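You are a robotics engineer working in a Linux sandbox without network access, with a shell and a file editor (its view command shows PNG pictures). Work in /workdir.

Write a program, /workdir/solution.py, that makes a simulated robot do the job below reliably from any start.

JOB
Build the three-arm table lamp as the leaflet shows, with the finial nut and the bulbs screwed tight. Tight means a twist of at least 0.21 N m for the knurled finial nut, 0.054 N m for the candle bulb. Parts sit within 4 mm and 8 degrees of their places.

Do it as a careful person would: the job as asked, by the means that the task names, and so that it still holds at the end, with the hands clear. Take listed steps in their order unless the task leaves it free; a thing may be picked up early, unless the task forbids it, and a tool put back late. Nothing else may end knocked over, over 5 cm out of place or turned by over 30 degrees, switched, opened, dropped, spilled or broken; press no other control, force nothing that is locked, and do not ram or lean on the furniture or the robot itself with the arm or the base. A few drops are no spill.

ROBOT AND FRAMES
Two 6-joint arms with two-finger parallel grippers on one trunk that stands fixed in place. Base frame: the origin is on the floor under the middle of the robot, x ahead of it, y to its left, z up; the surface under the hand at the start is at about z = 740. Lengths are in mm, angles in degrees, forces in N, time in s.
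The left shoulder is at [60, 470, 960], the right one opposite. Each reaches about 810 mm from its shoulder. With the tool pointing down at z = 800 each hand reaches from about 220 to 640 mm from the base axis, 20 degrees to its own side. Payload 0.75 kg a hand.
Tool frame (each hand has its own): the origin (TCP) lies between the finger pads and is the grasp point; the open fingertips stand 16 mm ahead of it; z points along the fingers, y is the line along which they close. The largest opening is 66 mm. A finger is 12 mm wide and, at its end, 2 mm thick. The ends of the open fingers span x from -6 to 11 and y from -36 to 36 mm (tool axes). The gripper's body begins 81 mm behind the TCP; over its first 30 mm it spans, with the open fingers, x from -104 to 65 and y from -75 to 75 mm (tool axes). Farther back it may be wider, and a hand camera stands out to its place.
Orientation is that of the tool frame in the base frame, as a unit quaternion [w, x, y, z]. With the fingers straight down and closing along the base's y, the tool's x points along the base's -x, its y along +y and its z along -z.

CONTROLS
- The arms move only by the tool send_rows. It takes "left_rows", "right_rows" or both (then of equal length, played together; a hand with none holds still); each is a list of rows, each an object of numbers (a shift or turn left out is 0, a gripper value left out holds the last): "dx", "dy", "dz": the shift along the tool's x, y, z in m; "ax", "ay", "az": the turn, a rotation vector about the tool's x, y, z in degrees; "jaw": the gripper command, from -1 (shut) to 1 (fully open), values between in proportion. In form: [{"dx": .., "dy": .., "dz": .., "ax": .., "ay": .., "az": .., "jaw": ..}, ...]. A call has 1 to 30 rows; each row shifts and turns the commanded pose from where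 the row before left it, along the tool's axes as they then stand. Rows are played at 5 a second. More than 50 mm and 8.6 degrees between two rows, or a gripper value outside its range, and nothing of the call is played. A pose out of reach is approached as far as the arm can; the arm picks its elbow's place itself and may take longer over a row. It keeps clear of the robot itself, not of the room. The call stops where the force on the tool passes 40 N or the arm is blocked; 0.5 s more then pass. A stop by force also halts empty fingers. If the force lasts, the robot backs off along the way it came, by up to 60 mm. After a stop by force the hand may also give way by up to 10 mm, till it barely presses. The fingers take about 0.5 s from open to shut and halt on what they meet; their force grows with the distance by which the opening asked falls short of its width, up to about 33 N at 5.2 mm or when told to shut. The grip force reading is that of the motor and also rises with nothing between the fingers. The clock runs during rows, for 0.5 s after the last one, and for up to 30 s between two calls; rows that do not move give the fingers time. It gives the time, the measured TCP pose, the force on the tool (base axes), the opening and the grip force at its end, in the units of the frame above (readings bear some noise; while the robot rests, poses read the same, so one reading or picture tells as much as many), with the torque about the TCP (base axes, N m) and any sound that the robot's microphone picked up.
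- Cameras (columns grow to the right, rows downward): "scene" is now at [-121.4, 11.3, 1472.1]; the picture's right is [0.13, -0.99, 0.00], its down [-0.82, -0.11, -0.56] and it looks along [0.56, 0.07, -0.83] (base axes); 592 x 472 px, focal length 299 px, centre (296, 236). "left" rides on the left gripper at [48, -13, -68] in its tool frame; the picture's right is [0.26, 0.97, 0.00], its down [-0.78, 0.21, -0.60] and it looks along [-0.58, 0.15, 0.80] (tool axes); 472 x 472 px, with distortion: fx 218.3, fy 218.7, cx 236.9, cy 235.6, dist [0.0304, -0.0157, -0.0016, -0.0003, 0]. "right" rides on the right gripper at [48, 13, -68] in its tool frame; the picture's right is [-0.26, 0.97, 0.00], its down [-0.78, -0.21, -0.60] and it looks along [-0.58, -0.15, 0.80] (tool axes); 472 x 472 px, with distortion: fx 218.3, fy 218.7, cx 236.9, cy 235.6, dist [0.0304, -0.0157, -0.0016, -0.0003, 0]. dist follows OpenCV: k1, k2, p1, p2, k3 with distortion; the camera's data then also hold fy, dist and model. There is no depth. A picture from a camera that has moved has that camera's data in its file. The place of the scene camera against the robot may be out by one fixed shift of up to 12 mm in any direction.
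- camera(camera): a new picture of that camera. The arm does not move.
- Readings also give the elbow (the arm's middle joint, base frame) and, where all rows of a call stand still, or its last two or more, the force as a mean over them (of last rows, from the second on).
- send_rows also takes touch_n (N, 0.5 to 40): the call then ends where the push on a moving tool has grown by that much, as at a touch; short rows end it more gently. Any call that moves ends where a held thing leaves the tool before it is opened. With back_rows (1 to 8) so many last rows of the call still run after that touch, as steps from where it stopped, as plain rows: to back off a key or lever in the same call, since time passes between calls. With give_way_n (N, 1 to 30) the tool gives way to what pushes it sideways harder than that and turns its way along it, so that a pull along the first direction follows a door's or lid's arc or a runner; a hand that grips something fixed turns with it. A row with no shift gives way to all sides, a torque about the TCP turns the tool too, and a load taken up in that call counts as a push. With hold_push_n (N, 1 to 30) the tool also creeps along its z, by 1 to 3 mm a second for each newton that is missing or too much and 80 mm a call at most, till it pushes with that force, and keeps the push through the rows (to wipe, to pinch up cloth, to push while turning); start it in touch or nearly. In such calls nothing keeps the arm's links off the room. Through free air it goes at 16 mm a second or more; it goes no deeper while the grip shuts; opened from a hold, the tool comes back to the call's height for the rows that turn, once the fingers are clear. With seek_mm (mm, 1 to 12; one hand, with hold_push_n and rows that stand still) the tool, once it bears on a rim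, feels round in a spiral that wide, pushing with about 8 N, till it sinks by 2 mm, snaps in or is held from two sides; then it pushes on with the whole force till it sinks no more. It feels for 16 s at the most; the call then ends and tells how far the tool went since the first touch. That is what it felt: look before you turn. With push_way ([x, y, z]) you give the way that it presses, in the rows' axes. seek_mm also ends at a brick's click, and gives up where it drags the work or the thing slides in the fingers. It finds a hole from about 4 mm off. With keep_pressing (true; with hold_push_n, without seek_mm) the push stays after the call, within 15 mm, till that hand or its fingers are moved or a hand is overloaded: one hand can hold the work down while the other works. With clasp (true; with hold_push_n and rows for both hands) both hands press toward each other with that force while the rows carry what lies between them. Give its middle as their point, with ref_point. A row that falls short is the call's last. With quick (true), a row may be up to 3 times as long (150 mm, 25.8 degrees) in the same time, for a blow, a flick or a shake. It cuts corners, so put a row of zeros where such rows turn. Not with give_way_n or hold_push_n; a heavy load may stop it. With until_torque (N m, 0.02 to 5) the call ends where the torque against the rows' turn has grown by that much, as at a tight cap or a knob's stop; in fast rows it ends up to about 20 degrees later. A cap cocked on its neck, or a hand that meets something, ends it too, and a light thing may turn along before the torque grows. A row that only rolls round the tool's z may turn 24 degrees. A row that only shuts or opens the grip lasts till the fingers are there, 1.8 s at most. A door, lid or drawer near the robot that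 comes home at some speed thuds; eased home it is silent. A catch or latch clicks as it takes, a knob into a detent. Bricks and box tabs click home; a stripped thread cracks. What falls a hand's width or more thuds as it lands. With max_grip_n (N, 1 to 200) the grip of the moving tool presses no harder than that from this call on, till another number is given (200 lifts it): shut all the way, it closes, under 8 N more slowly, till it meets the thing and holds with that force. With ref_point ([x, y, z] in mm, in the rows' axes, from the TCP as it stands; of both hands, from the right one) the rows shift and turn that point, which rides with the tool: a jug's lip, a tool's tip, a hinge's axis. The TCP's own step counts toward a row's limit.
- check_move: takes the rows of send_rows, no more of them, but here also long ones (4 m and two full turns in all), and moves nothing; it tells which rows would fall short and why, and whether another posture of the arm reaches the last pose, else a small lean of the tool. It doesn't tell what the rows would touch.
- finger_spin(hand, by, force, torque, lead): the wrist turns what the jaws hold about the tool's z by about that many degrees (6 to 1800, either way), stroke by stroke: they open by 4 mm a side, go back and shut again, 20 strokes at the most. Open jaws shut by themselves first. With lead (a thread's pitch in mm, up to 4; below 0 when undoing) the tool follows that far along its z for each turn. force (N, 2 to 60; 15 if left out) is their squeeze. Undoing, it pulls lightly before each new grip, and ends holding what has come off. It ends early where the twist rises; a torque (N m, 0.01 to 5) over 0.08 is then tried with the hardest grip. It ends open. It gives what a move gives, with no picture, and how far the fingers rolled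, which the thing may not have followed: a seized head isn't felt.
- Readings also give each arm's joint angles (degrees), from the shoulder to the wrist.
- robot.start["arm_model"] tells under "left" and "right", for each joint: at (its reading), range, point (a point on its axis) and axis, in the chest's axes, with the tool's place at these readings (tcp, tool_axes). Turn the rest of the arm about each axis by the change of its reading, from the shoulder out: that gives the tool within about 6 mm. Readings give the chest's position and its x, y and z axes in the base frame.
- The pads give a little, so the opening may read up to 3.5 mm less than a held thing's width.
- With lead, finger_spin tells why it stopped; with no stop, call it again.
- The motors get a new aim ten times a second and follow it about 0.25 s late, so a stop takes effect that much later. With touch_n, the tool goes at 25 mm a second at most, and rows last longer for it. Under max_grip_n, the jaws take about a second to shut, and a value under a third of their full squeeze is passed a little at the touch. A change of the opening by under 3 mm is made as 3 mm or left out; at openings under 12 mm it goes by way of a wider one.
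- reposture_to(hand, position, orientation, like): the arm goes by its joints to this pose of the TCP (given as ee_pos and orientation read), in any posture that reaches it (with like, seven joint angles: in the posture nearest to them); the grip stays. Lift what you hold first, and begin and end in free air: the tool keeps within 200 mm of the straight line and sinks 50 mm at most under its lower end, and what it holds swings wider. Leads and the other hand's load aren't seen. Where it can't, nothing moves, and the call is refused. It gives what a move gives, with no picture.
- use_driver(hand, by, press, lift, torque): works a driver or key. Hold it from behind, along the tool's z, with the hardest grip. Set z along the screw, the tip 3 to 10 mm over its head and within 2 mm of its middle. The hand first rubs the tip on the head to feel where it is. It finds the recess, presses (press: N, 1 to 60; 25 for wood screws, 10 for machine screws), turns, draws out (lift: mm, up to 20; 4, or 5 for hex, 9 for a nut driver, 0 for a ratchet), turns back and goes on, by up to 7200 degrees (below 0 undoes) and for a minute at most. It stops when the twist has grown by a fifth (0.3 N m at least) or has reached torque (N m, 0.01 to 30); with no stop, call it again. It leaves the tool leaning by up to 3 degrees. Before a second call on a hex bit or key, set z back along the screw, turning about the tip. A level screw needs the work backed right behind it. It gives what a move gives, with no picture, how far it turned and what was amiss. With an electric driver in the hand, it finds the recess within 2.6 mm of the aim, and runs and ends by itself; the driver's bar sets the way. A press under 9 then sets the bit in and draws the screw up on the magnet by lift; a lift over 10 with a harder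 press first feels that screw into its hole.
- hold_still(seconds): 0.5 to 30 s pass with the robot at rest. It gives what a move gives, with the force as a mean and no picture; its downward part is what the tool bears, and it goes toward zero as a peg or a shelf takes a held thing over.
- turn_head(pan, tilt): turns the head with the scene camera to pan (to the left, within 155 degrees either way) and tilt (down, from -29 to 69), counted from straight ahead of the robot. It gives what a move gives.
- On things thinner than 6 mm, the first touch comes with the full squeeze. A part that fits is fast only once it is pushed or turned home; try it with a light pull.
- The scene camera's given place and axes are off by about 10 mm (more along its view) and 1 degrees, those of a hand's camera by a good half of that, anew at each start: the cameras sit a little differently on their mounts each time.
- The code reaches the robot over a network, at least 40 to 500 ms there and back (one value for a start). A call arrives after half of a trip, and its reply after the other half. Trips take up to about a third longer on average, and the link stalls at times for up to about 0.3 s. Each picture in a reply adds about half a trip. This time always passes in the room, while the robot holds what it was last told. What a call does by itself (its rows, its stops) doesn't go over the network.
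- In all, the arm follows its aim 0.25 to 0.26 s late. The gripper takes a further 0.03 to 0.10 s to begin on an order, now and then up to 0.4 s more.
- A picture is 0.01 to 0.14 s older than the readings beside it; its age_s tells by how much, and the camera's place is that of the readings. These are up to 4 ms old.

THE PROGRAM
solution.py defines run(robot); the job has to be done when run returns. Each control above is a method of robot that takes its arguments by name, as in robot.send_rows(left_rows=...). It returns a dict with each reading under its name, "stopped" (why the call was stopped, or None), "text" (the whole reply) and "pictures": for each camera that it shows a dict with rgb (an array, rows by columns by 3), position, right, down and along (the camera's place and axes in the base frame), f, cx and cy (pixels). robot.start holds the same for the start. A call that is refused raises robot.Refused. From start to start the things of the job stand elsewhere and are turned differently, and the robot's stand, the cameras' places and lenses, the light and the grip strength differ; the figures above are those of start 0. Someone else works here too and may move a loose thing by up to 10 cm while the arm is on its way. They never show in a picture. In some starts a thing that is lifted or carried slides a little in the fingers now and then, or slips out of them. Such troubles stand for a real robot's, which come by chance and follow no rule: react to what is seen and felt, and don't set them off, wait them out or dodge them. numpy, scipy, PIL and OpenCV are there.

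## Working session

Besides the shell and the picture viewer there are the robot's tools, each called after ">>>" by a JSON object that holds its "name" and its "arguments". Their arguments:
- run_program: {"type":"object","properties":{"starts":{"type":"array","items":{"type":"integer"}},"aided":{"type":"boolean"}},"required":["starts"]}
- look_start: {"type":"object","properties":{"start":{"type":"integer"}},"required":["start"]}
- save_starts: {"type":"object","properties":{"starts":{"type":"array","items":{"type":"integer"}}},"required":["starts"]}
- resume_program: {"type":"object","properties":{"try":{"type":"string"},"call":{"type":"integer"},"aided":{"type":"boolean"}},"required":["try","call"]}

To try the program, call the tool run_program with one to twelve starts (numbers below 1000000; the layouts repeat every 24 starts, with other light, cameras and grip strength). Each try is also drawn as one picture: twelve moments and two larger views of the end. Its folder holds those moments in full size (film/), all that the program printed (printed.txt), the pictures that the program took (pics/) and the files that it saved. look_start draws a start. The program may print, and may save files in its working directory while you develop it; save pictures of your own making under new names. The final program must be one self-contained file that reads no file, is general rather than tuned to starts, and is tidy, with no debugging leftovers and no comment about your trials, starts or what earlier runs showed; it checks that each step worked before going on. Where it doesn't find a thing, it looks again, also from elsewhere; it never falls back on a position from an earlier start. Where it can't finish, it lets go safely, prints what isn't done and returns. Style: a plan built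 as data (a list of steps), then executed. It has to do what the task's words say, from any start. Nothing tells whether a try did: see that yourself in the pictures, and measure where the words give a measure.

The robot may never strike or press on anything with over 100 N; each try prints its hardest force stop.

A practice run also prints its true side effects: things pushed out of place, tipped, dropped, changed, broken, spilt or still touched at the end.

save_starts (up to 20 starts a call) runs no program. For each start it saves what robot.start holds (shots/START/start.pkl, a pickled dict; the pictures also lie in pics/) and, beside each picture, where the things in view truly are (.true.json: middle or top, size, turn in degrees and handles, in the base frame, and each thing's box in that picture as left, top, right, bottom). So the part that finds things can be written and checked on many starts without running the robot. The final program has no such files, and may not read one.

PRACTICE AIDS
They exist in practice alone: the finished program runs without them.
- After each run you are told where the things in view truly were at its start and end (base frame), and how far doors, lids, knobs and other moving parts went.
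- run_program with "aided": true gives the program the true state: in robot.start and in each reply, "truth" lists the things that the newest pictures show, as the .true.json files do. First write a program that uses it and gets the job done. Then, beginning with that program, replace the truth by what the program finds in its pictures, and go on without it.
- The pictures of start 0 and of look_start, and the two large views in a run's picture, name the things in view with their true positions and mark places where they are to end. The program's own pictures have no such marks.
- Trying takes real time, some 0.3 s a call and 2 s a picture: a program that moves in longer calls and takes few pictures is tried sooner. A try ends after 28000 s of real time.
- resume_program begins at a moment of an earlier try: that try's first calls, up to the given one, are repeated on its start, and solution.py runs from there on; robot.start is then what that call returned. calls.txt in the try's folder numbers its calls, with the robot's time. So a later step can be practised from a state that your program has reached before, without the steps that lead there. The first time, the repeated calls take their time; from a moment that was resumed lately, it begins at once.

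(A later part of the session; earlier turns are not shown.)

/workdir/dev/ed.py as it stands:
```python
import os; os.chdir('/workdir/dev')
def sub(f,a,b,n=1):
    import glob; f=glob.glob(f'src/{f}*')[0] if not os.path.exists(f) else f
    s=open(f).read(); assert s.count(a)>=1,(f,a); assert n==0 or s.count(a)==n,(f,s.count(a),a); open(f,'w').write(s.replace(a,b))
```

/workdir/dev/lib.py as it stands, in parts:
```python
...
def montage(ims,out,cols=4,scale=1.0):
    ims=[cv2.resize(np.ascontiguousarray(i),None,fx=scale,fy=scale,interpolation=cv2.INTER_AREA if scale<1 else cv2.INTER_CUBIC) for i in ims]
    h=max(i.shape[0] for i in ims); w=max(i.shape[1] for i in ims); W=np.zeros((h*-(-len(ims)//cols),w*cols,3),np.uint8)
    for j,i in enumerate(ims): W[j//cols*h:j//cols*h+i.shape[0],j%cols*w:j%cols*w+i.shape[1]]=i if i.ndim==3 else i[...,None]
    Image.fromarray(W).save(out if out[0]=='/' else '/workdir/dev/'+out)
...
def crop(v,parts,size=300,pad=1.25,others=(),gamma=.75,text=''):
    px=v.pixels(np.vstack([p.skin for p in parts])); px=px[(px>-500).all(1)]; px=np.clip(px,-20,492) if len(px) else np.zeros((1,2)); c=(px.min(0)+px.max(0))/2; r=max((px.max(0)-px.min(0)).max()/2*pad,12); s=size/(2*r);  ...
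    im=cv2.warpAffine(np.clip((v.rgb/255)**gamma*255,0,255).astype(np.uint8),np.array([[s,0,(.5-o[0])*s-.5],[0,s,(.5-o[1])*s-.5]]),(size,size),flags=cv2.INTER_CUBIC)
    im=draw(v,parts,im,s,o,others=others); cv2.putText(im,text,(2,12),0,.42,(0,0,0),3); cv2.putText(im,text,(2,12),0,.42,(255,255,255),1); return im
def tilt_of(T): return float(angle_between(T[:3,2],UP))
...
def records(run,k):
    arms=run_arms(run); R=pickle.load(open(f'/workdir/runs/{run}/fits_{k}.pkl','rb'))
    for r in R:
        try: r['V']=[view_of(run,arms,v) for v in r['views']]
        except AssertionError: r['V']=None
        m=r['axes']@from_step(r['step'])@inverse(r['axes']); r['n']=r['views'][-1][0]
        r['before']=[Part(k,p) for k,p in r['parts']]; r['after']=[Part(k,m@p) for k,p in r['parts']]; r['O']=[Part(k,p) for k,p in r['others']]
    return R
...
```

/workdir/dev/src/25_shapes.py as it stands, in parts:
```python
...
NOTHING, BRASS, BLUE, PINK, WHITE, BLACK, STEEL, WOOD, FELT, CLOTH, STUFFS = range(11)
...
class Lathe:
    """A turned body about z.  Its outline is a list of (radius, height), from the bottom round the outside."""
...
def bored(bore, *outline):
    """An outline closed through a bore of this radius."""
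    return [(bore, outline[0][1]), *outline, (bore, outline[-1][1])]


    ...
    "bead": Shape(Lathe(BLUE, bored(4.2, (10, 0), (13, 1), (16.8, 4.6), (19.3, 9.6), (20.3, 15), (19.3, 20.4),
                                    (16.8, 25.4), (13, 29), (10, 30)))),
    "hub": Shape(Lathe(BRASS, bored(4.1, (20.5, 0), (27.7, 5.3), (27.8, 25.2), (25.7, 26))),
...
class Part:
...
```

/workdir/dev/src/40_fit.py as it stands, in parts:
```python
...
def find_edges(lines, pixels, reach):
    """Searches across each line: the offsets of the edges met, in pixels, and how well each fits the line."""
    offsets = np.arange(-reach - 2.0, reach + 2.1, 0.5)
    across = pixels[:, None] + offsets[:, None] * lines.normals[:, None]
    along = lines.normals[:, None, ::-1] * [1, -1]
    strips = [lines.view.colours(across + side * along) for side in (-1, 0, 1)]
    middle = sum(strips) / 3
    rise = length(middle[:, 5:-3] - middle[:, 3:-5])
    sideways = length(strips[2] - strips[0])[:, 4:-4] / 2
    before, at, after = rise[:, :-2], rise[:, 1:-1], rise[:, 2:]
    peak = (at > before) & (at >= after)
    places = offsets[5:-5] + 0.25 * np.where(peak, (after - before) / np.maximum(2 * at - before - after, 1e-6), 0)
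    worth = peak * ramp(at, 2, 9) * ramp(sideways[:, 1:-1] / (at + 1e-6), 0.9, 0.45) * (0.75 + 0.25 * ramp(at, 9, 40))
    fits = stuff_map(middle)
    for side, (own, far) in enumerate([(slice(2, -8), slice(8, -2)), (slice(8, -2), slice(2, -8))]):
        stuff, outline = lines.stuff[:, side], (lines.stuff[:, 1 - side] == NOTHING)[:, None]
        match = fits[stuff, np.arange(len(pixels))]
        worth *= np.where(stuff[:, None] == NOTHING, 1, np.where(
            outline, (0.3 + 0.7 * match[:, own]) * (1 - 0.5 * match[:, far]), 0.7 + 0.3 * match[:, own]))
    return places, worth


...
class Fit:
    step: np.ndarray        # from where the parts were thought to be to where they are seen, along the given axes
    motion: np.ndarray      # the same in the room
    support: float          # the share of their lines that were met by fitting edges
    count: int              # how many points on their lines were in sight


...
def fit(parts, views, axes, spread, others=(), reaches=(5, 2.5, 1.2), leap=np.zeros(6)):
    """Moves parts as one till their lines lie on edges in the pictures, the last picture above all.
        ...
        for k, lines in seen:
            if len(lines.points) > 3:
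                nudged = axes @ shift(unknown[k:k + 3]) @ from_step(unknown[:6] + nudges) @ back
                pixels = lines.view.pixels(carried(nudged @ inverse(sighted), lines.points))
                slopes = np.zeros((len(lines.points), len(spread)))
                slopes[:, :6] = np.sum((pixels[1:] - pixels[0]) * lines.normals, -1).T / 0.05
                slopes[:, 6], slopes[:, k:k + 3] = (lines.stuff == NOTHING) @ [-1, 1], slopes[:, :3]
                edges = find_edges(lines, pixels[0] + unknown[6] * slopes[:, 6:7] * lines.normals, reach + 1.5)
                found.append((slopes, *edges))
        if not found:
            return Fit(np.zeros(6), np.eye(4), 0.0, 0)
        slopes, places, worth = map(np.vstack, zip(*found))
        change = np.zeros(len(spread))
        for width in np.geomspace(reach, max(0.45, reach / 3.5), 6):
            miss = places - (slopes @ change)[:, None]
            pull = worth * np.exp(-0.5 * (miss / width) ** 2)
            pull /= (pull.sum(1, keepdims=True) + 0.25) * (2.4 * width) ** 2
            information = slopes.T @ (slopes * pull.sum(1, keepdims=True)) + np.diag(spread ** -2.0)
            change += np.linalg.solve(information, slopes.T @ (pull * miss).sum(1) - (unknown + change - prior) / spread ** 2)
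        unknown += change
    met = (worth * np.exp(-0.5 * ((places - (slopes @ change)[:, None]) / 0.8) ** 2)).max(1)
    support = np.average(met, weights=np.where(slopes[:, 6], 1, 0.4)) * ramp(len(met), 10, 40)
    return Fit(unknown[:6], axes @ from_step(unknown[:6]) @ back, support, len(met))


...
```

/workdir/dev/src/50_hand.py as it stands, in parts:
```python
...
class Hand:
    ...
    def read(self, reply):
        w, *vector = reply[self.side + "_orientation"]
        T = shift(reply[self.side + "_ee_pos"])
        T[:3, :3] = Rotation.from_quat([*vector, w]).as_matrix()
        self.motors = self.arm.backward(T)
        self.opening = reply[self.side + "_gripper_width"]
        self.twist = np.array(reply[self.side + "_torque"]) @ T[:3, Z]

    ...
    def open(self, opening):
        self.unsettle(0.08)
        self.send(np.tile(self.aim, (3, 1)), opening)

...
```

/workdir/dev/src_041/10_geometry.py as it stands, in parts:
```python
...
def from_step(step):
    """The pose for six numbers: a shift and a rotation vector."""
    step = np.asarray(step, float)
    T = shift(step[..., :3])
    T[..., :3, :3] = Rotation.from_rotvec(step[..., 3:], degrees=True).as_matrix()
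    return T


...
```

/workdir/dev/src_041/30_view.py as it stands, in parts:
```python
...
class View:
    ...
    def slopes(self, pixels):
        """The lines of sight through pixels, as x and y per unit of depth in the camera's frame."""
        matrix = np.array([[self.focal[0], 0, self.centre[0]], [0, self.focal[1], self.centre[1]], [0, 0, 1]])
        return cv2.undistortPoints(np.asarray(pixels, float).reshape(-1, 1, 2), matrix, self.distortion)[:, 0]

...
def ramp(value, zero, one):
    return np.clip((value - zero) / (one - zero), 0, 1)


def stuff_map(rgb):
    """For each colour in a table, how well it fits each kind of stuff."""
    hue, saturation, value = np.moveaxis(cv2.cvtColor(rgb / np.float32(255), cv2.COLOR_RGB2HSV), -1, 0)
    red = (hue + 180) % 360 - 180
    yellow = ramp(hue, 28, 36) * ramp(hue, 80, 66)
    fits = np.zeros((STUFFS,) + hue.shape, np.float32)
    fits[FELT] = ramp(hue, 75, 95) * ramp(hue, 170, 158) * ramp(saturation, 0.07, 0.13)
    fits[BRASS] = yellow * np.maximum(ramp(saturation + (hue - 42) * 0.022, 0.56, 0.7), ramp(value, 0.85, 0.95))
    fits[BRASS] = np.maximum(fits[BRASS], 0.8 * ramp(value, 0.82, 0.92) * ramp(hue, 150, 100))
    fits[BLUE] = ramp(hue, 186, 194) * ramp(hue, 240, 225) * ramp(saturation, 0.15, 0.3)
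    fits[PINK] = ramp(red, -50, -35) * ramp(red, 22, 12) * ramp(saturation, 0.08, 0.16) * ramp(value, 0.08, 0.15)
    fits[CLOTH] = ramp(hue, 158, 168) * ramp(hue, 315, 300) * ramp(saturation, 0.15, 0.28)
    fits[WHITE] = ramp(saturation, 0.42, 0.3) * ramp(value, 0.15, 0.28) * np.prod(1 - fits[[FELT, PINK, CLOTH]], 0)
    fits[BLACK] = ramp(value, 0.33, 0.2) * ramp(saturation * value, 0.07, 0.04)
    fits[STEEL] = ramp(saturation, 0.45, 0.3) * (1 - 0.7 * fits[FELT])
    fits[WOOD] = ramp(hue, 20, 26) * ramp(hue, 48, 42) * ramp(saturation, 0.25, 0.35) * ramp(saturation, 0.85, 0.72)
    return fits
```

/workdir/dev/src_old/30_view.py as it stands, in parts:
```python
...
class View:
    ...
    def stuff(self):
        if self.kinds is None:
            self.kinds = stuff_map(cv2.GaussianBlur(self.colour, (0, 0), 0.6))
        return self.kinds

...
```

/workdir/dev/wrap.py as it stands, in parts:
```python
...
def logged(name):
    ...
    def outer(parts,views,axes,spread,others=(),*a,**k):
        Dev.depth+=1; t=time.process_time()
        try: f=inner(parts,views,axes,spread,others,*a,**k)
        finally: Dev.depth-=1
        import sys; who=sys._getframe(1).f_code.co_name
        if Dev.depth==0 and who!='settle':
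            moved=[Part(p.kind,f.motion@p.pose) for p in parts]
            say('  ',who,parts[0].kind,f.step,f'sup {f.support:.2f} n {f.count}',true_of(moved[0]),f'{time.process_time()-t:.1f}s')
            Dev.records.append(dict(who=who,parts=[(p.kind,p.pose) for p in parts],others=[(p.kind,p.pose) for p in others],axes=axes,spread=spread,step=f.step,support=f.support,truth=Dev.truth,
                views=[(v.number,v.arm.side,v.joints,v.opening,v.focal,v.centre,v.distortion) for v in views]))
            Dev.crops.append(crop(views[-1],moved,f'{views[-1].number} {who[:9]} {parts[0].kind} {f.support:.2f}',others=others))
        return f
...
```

View /workdir/dev/a.png

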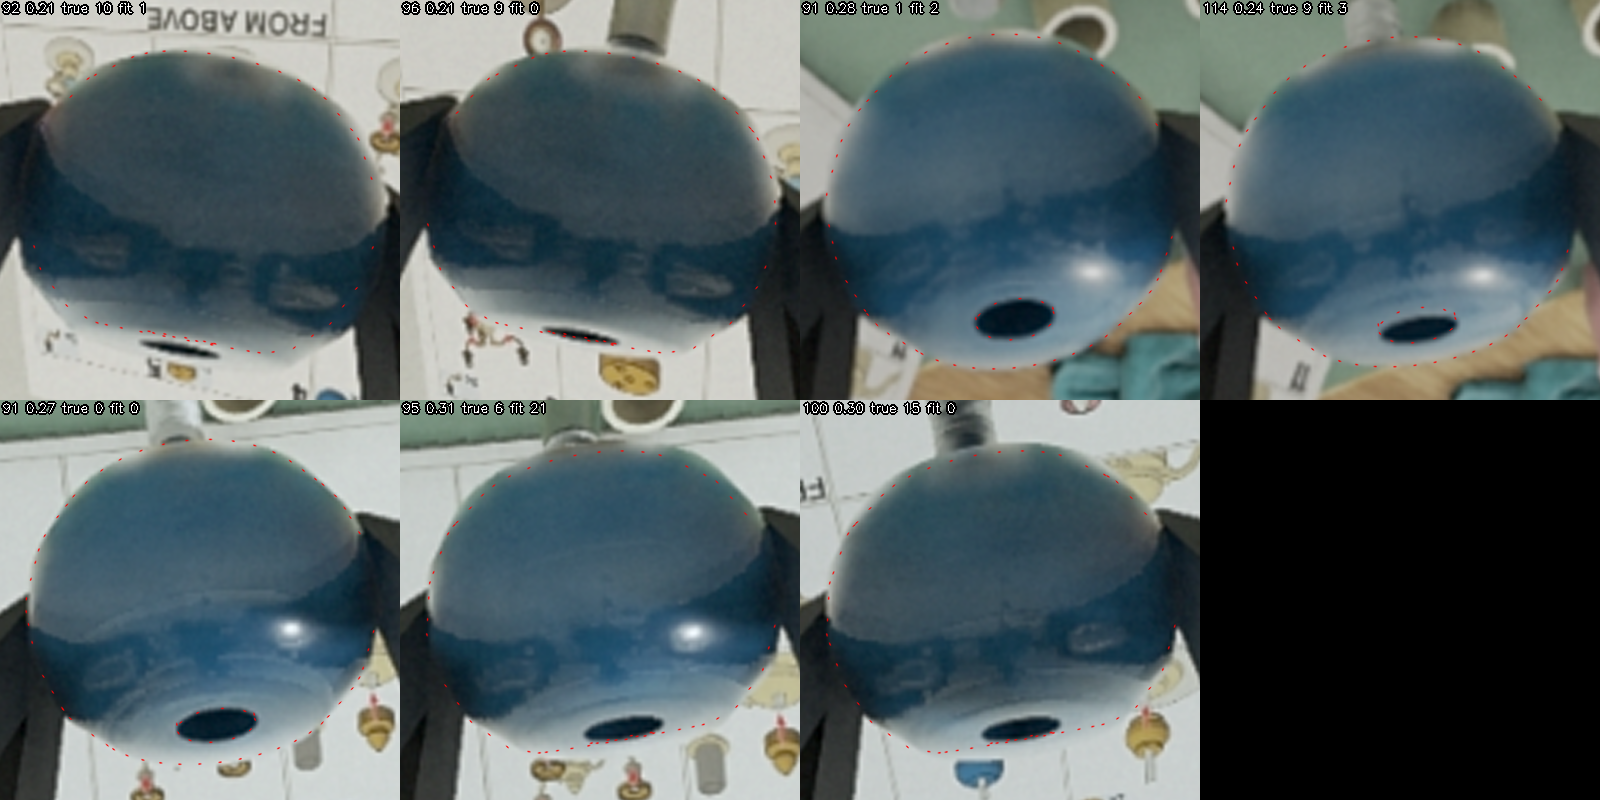

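```bash
cd /workdir/dev; export OPENBLAS_NUM_THREADS=1; python3 - <<'E'
exec(open('ed.py').read())
sub('25','''(16.8, 25.4), (13, 29), (10, 30)))),''','''(16.8, 25.4), (13, 29), (10, 30))),
                  *[Lathe(BLACK, bored(0, (4.2, z), (4.2, z + 1.5))) for z in (0, 28.5)]),''')
sub('40',"stuff, outline = lines.stuff[:, side], (lines.stuff[:, 1 - side] == NOTHING)[:, None]","stuff, border = lines.stuff[:, side], lines.stuff[:, :1] != lines.stuff[:, 1:]")
sub('40',"            outline, (0.3 + 0.7 * match[:, own])","            border, (0.3 + 0.7 * match[:, own])")
E
cat > t5.py <<'E'
from lib import *
import lib
D=[]
for run in ('044_start6','044_start0','044_start5','044_start3'):
    done=set()
    for r in records(run,2):
        if r['who']=='examine' and r['V'] and r['n'] not in done:
            done.add(r['n']); t=[t for t in r['truth'] if t['name']=='china bead'][0]; D.append((run,r,t['tilt']))
ims=[]
for mode in (0,1):
  out=[]
  for run,r,tt in D:
    P=r['before']; v=r['V'][-1]
    if mode==0: f=fit(P,[v],r['axes'],[2.5,.5,2.5,1,8,1],r['O'],(7,4,2,1.2))
    else: f=max([fit(P,[v],r['axes'],[2.5,.5,2.5,1,8,1],r['O'],(7,4,2,1.2),np.r_[0,0,0,0,a,0]) for a in (-16,-8,0,8,16)],key=lambda f:f.support)
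    A=[Part('bead',f.motion@P[0].pose)]; out.append((run[-1],r['n'],tt,round(tilt_of(A[0].pose)),round(f.support,2)))
    if mode==1 and abs(tt-out[-1][3])>3: ims.append(crop(v,A,260,1.15,text=str(out[-1])))
  print(mode,np.mean([abs(o[2]-o[3])>3 for o in out]),len(out),' '.join(f'{o[2]}>{o[3]}({o[4]*100:.0f})' for o in out))
montage(ims[:18],'a.png',6)
E
python3 t5.py
```

```text
0 0.7388059701492538 134 1>4(24) 9>0(18) 10>1(23) 9>3(17) 9>0(18) 9>0(21) 2>0(31) 0>0(22) 1>1(22) 1>2(20) 0>1(19) 0>1(20) 0>1(19) 0>1(20) 3>2(21) 3>2(23) 3>2(21) 9>1(17) 8>2(17) 9>4(20) 9>4(19) 8>3(19) 5>4(21) 2>0(22) 6>4(21) 3>1(19) 0>2(19) 0>1(22) 1>1(20) 0>0(21) 0>1(21) 6>1(17) 14>1(36) 15>0(36) 13>0(39) 12>1(38) 12>1(37) 10>0(39) 9>1(39) 9>1(39) 9>1(38) 8>1(40) 8>1(39) 8>1(36) 7>2(36) 7>2(35) 5>2(19) 4>2(19) 8>3(25) 11>2(27) 14>2(24) 13>1(27) 13>3(21) 13>0(25) 15>3(26) 13>2(27) 13>1(22) 13>1(24) 13>0(24) 15>3(21) 14>1(24) 14>1(25) 14>1(25) 18>4(34) 17>3(29) 17>1(27) 17>1(28) 18>4(34) 17>1(32) 17>2(23) 17>3(34) 18>5(35) 17>3(31) 16>3(29) 17>0(23) 17>2(29) 16>2(32) 16>2(21) 16>1(28) 17>4(30) 16>1(22) 16>3(29) 16>3(26) 17>3(33) 15>1(26) 15>2(26) 15>1(22) 18>5(38) 14>1(32) 14>0(31) 14>1(33) 14>1(31) 12>1(34) 11>0(34) 10>1(35) 11>1(36) 10>1(36) 9>1(37) 9>1(36) 9>0(35) 10>1(36) 9>1(35) 9>1(36) 9>1(37) 9>1(34) 8>1(34) 8>1(34) 8>0(33) 8>1(32) 7>1(35) 8>1(34) 8>1(33) 8>0(32) 8>0(33) 8>1(32) 7>0(32) 7>1(34) 8>1(34) 0>2(24) 1>2(22) 1>2(24) 1>3(23) 9>3(19) 6>6(17) 6>8(22) 2>8(26) 2>3(24) 2>5(22) 3>7(24) 5>3(20) 4>5(22) 5>4(24) 2>7(27) 0>1(23)
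1 0.9253731343283582 134 1>10(39) 9>5(23) 10>1(23) 9>5(22) 9>6(21) 9>0(21) 2>0(31) 0>9(24) 1>15(22) 1>9(25) 0>12(22) 0>14(24) 0>10(21) 0>11(22) 3>2(21) 3>2(23) 3>2(21) 9>8(20) 8>26(29) 9>7(20) 9>7(21) 8>26(27) 5>24(28) 2>22(37) 6>21(37) 3>17(37) 0>2(19) 0>19(27) 1>20(27) 0>19(27) 0>21(28) 6>19(20) 14>1(36) 15>0(36) 13>0(39) 12>1(38) 12>1(37) 10>0(39) 9>1(39) 9>1(39) 9>1(39) 8>1(40) 8>1(39) 8>1(37) 7>2(36) 7>2(35) 5>4(19) 4>11(19) 8>3(25) 11>2(27) 14>2(24) 13>2(28) 13>4(24) 13>0(25) 15>6(35) 13>2(27) 13>1(22) 13>1(24) 13>0(24) 15>5(35) 14>1(24) 14>1(25) 14>1(25) 18>6(34) 17>3(29) 17>5(28) 17>1(28) 18>4(34) 17>1(32) 17>3(25) 17>4(34) 18>5(35) 17>3(31) 16>3(29) 17>6(33) 17>2(29) 16>2(32) 16>5(31) 16>5(28) 17>4(30) 16>4(28) 16>3(29) 16>4(30) 17>3(33) 15>1(26) 15>2(26) 15>8(22) 18>5(38) 14>1(32) 14>0(31) 14>1(33) 14>1(31) 12>1(34) 11>0(34) 10>1(35) 11>1(36) 10>1(36) 9>1(37) 9>1(36) 9>0(35) 10>1(36) 9>1(35) 9>1(36) 9>1(37) 9>1(34) 8>1(34) 8>1(34) 8>0(33) 8>1(32) 7>1(35) 8>1(34) 8>1(33) 8>0(32) 8>0(33) 8>1(32) 7>0(32) 7>1(34) 8>1(34) 0>18(33) 1>20(31) 1>18(25) 1>16(25) 9>19(35) 6>18(41) 6>17(40) 2>14(41) 2>14(41) 2>14(40) 3>13(41) 5>15(42) 4>14(42) 5>15(43) 2>12(41) 0>11(27)
```

View /workdir/dev/a.png

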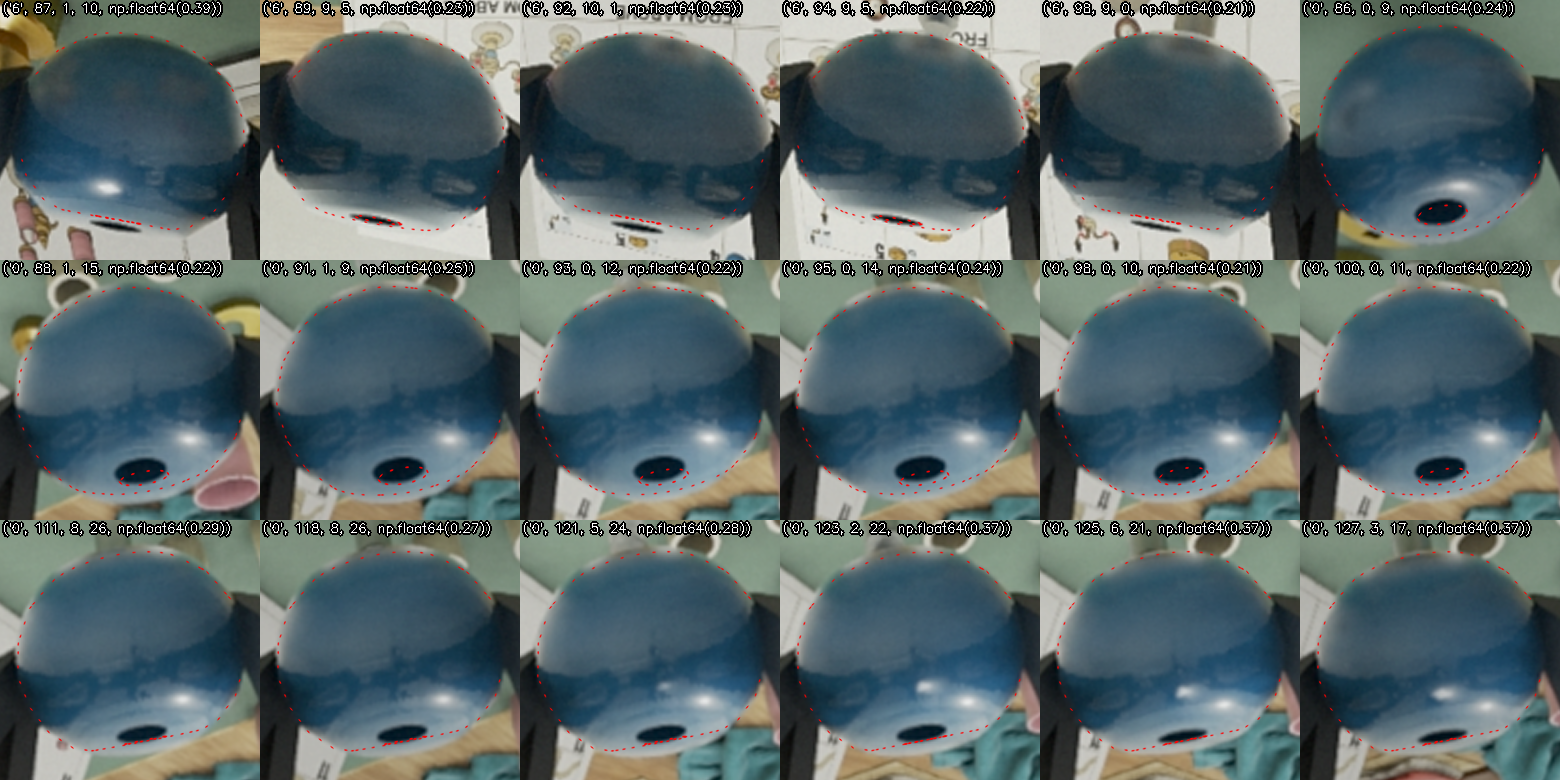

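```bash
cd /workdir/dev; export OPENBLAS_NUM_THREADS=1; python3 - <<'E'
exec(open('ed.py').read())
sub('30',"fits[BLACK] = ramp(value, 0.33, 0.2) * ramp(saturation * value, 0.07, 0.04)","fits[BLACK] = np.maximum(ramp(value, 0.33, 0.2) * ramp(saturation * value, 0.07, 0.04), ramp(value, 0.2, 0.12))")
sub('40',"    count: int              # how many points on their lines were in sight\n","    evidence: float         # how many more points on their lines were met than would be by chance\n")
sub('40',"""    support = np.average(met, weights=np.where(slopes[:, 6], 1, 0.4)) * ramp(len(met), 10, 40)
    return Fit(unknown[:6], axes @ from_step(unknown[:6]) @ back, support, len(met))""","""    support = np.average(met, weights=weights[:, 0]) * ramp(len(met), 10, 40)
    return Fit(unknown[:6], axes @ from_step(unknown[:6]) @ back, support, (met - 0.1) @ weights[:, 0])""")
sub('40',"found.append((slopes, *edges))","found.append((slopes, *edges, np.where(np.diff(lines.stuff), 1, 0.4)))")
sub('40',"slopes, places, worth = map","slopes, places, worth, weights = map")
sub('wrap.py',"n {f.count}","n {f.evidence:.0f}")
E
cat > t5.py <<'E'
from lib import *
import lib
D=[]
for run in ('044_start6','044_start0','044_start5','044_start3'):
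    done=set()
    for r in records(run,2):
        if r['who']=='examine' and r['V'] and r['n'] not in done and r['n']<160:
            done.add(r['n']); t=[t for t in r['truth'] if t['name']=='china bead'][0]; D.append((run,r,t['tilt']))
ims=[]
for mode in (1,):
  out=[]
  for run,r,tt in D:
    P=r['before']; v=r['V'][-1]
    f=max([fit(P,[v],r['axes'],[2.5,.5,2.5,1,8,1],r['O'],(7,4,2,1.2),np.r_[0,0,0,0,a,0]) for a in (-16,-8,0,8,16)],key=lambda f:f.evidence)
    A=[Part('bead',f.motion@P[0].pose)]; out.append((run[-1],r['n'],tt,round(tilt_of(A[0].pose)),round(float(f.support),2)))
    if mode==1 and abs(tt-out[-1][3])>3: ims.append(crop(v,A,260,1.15,text=str(out[-1])))
  print(mode,np.mean([abs(o[2]-o[3])>3 for o in out]),len(out),' '.join(f'{o[2]}>{o[3]}({o[4]*100:.0f})' for o in out))
montage(ims[::max(1,len(ims)//12)][:12],'a.png',6)
E
python3 t5.py
```

```text
1 0.7333333333333333 75 1>10(39) 9>5(22) 10>1(23) 9>5(22) 9>6(21) 9>0(21) 2>0(31) 0>0(26) 1>1(28) 1>2(29) 0>1(27) 0>1(28) 0>1(27) 0>0(28) 3>1(26) 3>2(28) 3>2(27) 9>8(21) 8>7(20) 9>8(22) 9>7(22) 8>6(22) 5>24(32) 2>21(35) 6>21(37) 3>17(37) 0>2(18) 0>20(29) 1>21(26) 0>20(29) 0>22(32) 6>18(21) 14>1(36) 15>0(36) 13>0(39) 12>1(38) 12>1(37) 10>0(39) 9>1(39) 9>1(39) 9>1(39) 8>1(40) 8>1(39) 8>1(36) 7>2(36) 7>2(35) 5>2(19) 4>3(19) 8>3(25) 11>2(27) 14>2(24) 13>3(28) 13>5(24) 13>0(25) 15>6(39) 13>2(27) 13>1(22) 13>1(24) 13>0(24) 0>18(34) 1>21(33) 1>18(30) 1>18(31) 9>19(39) 6>18(41) 6>17(40) 2>14(41) 2>12(40) 2>14(40) 3>14(41) 5>15(41) 4>14(40) 5>15(42) 2>12(41) 0>11(27)
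```

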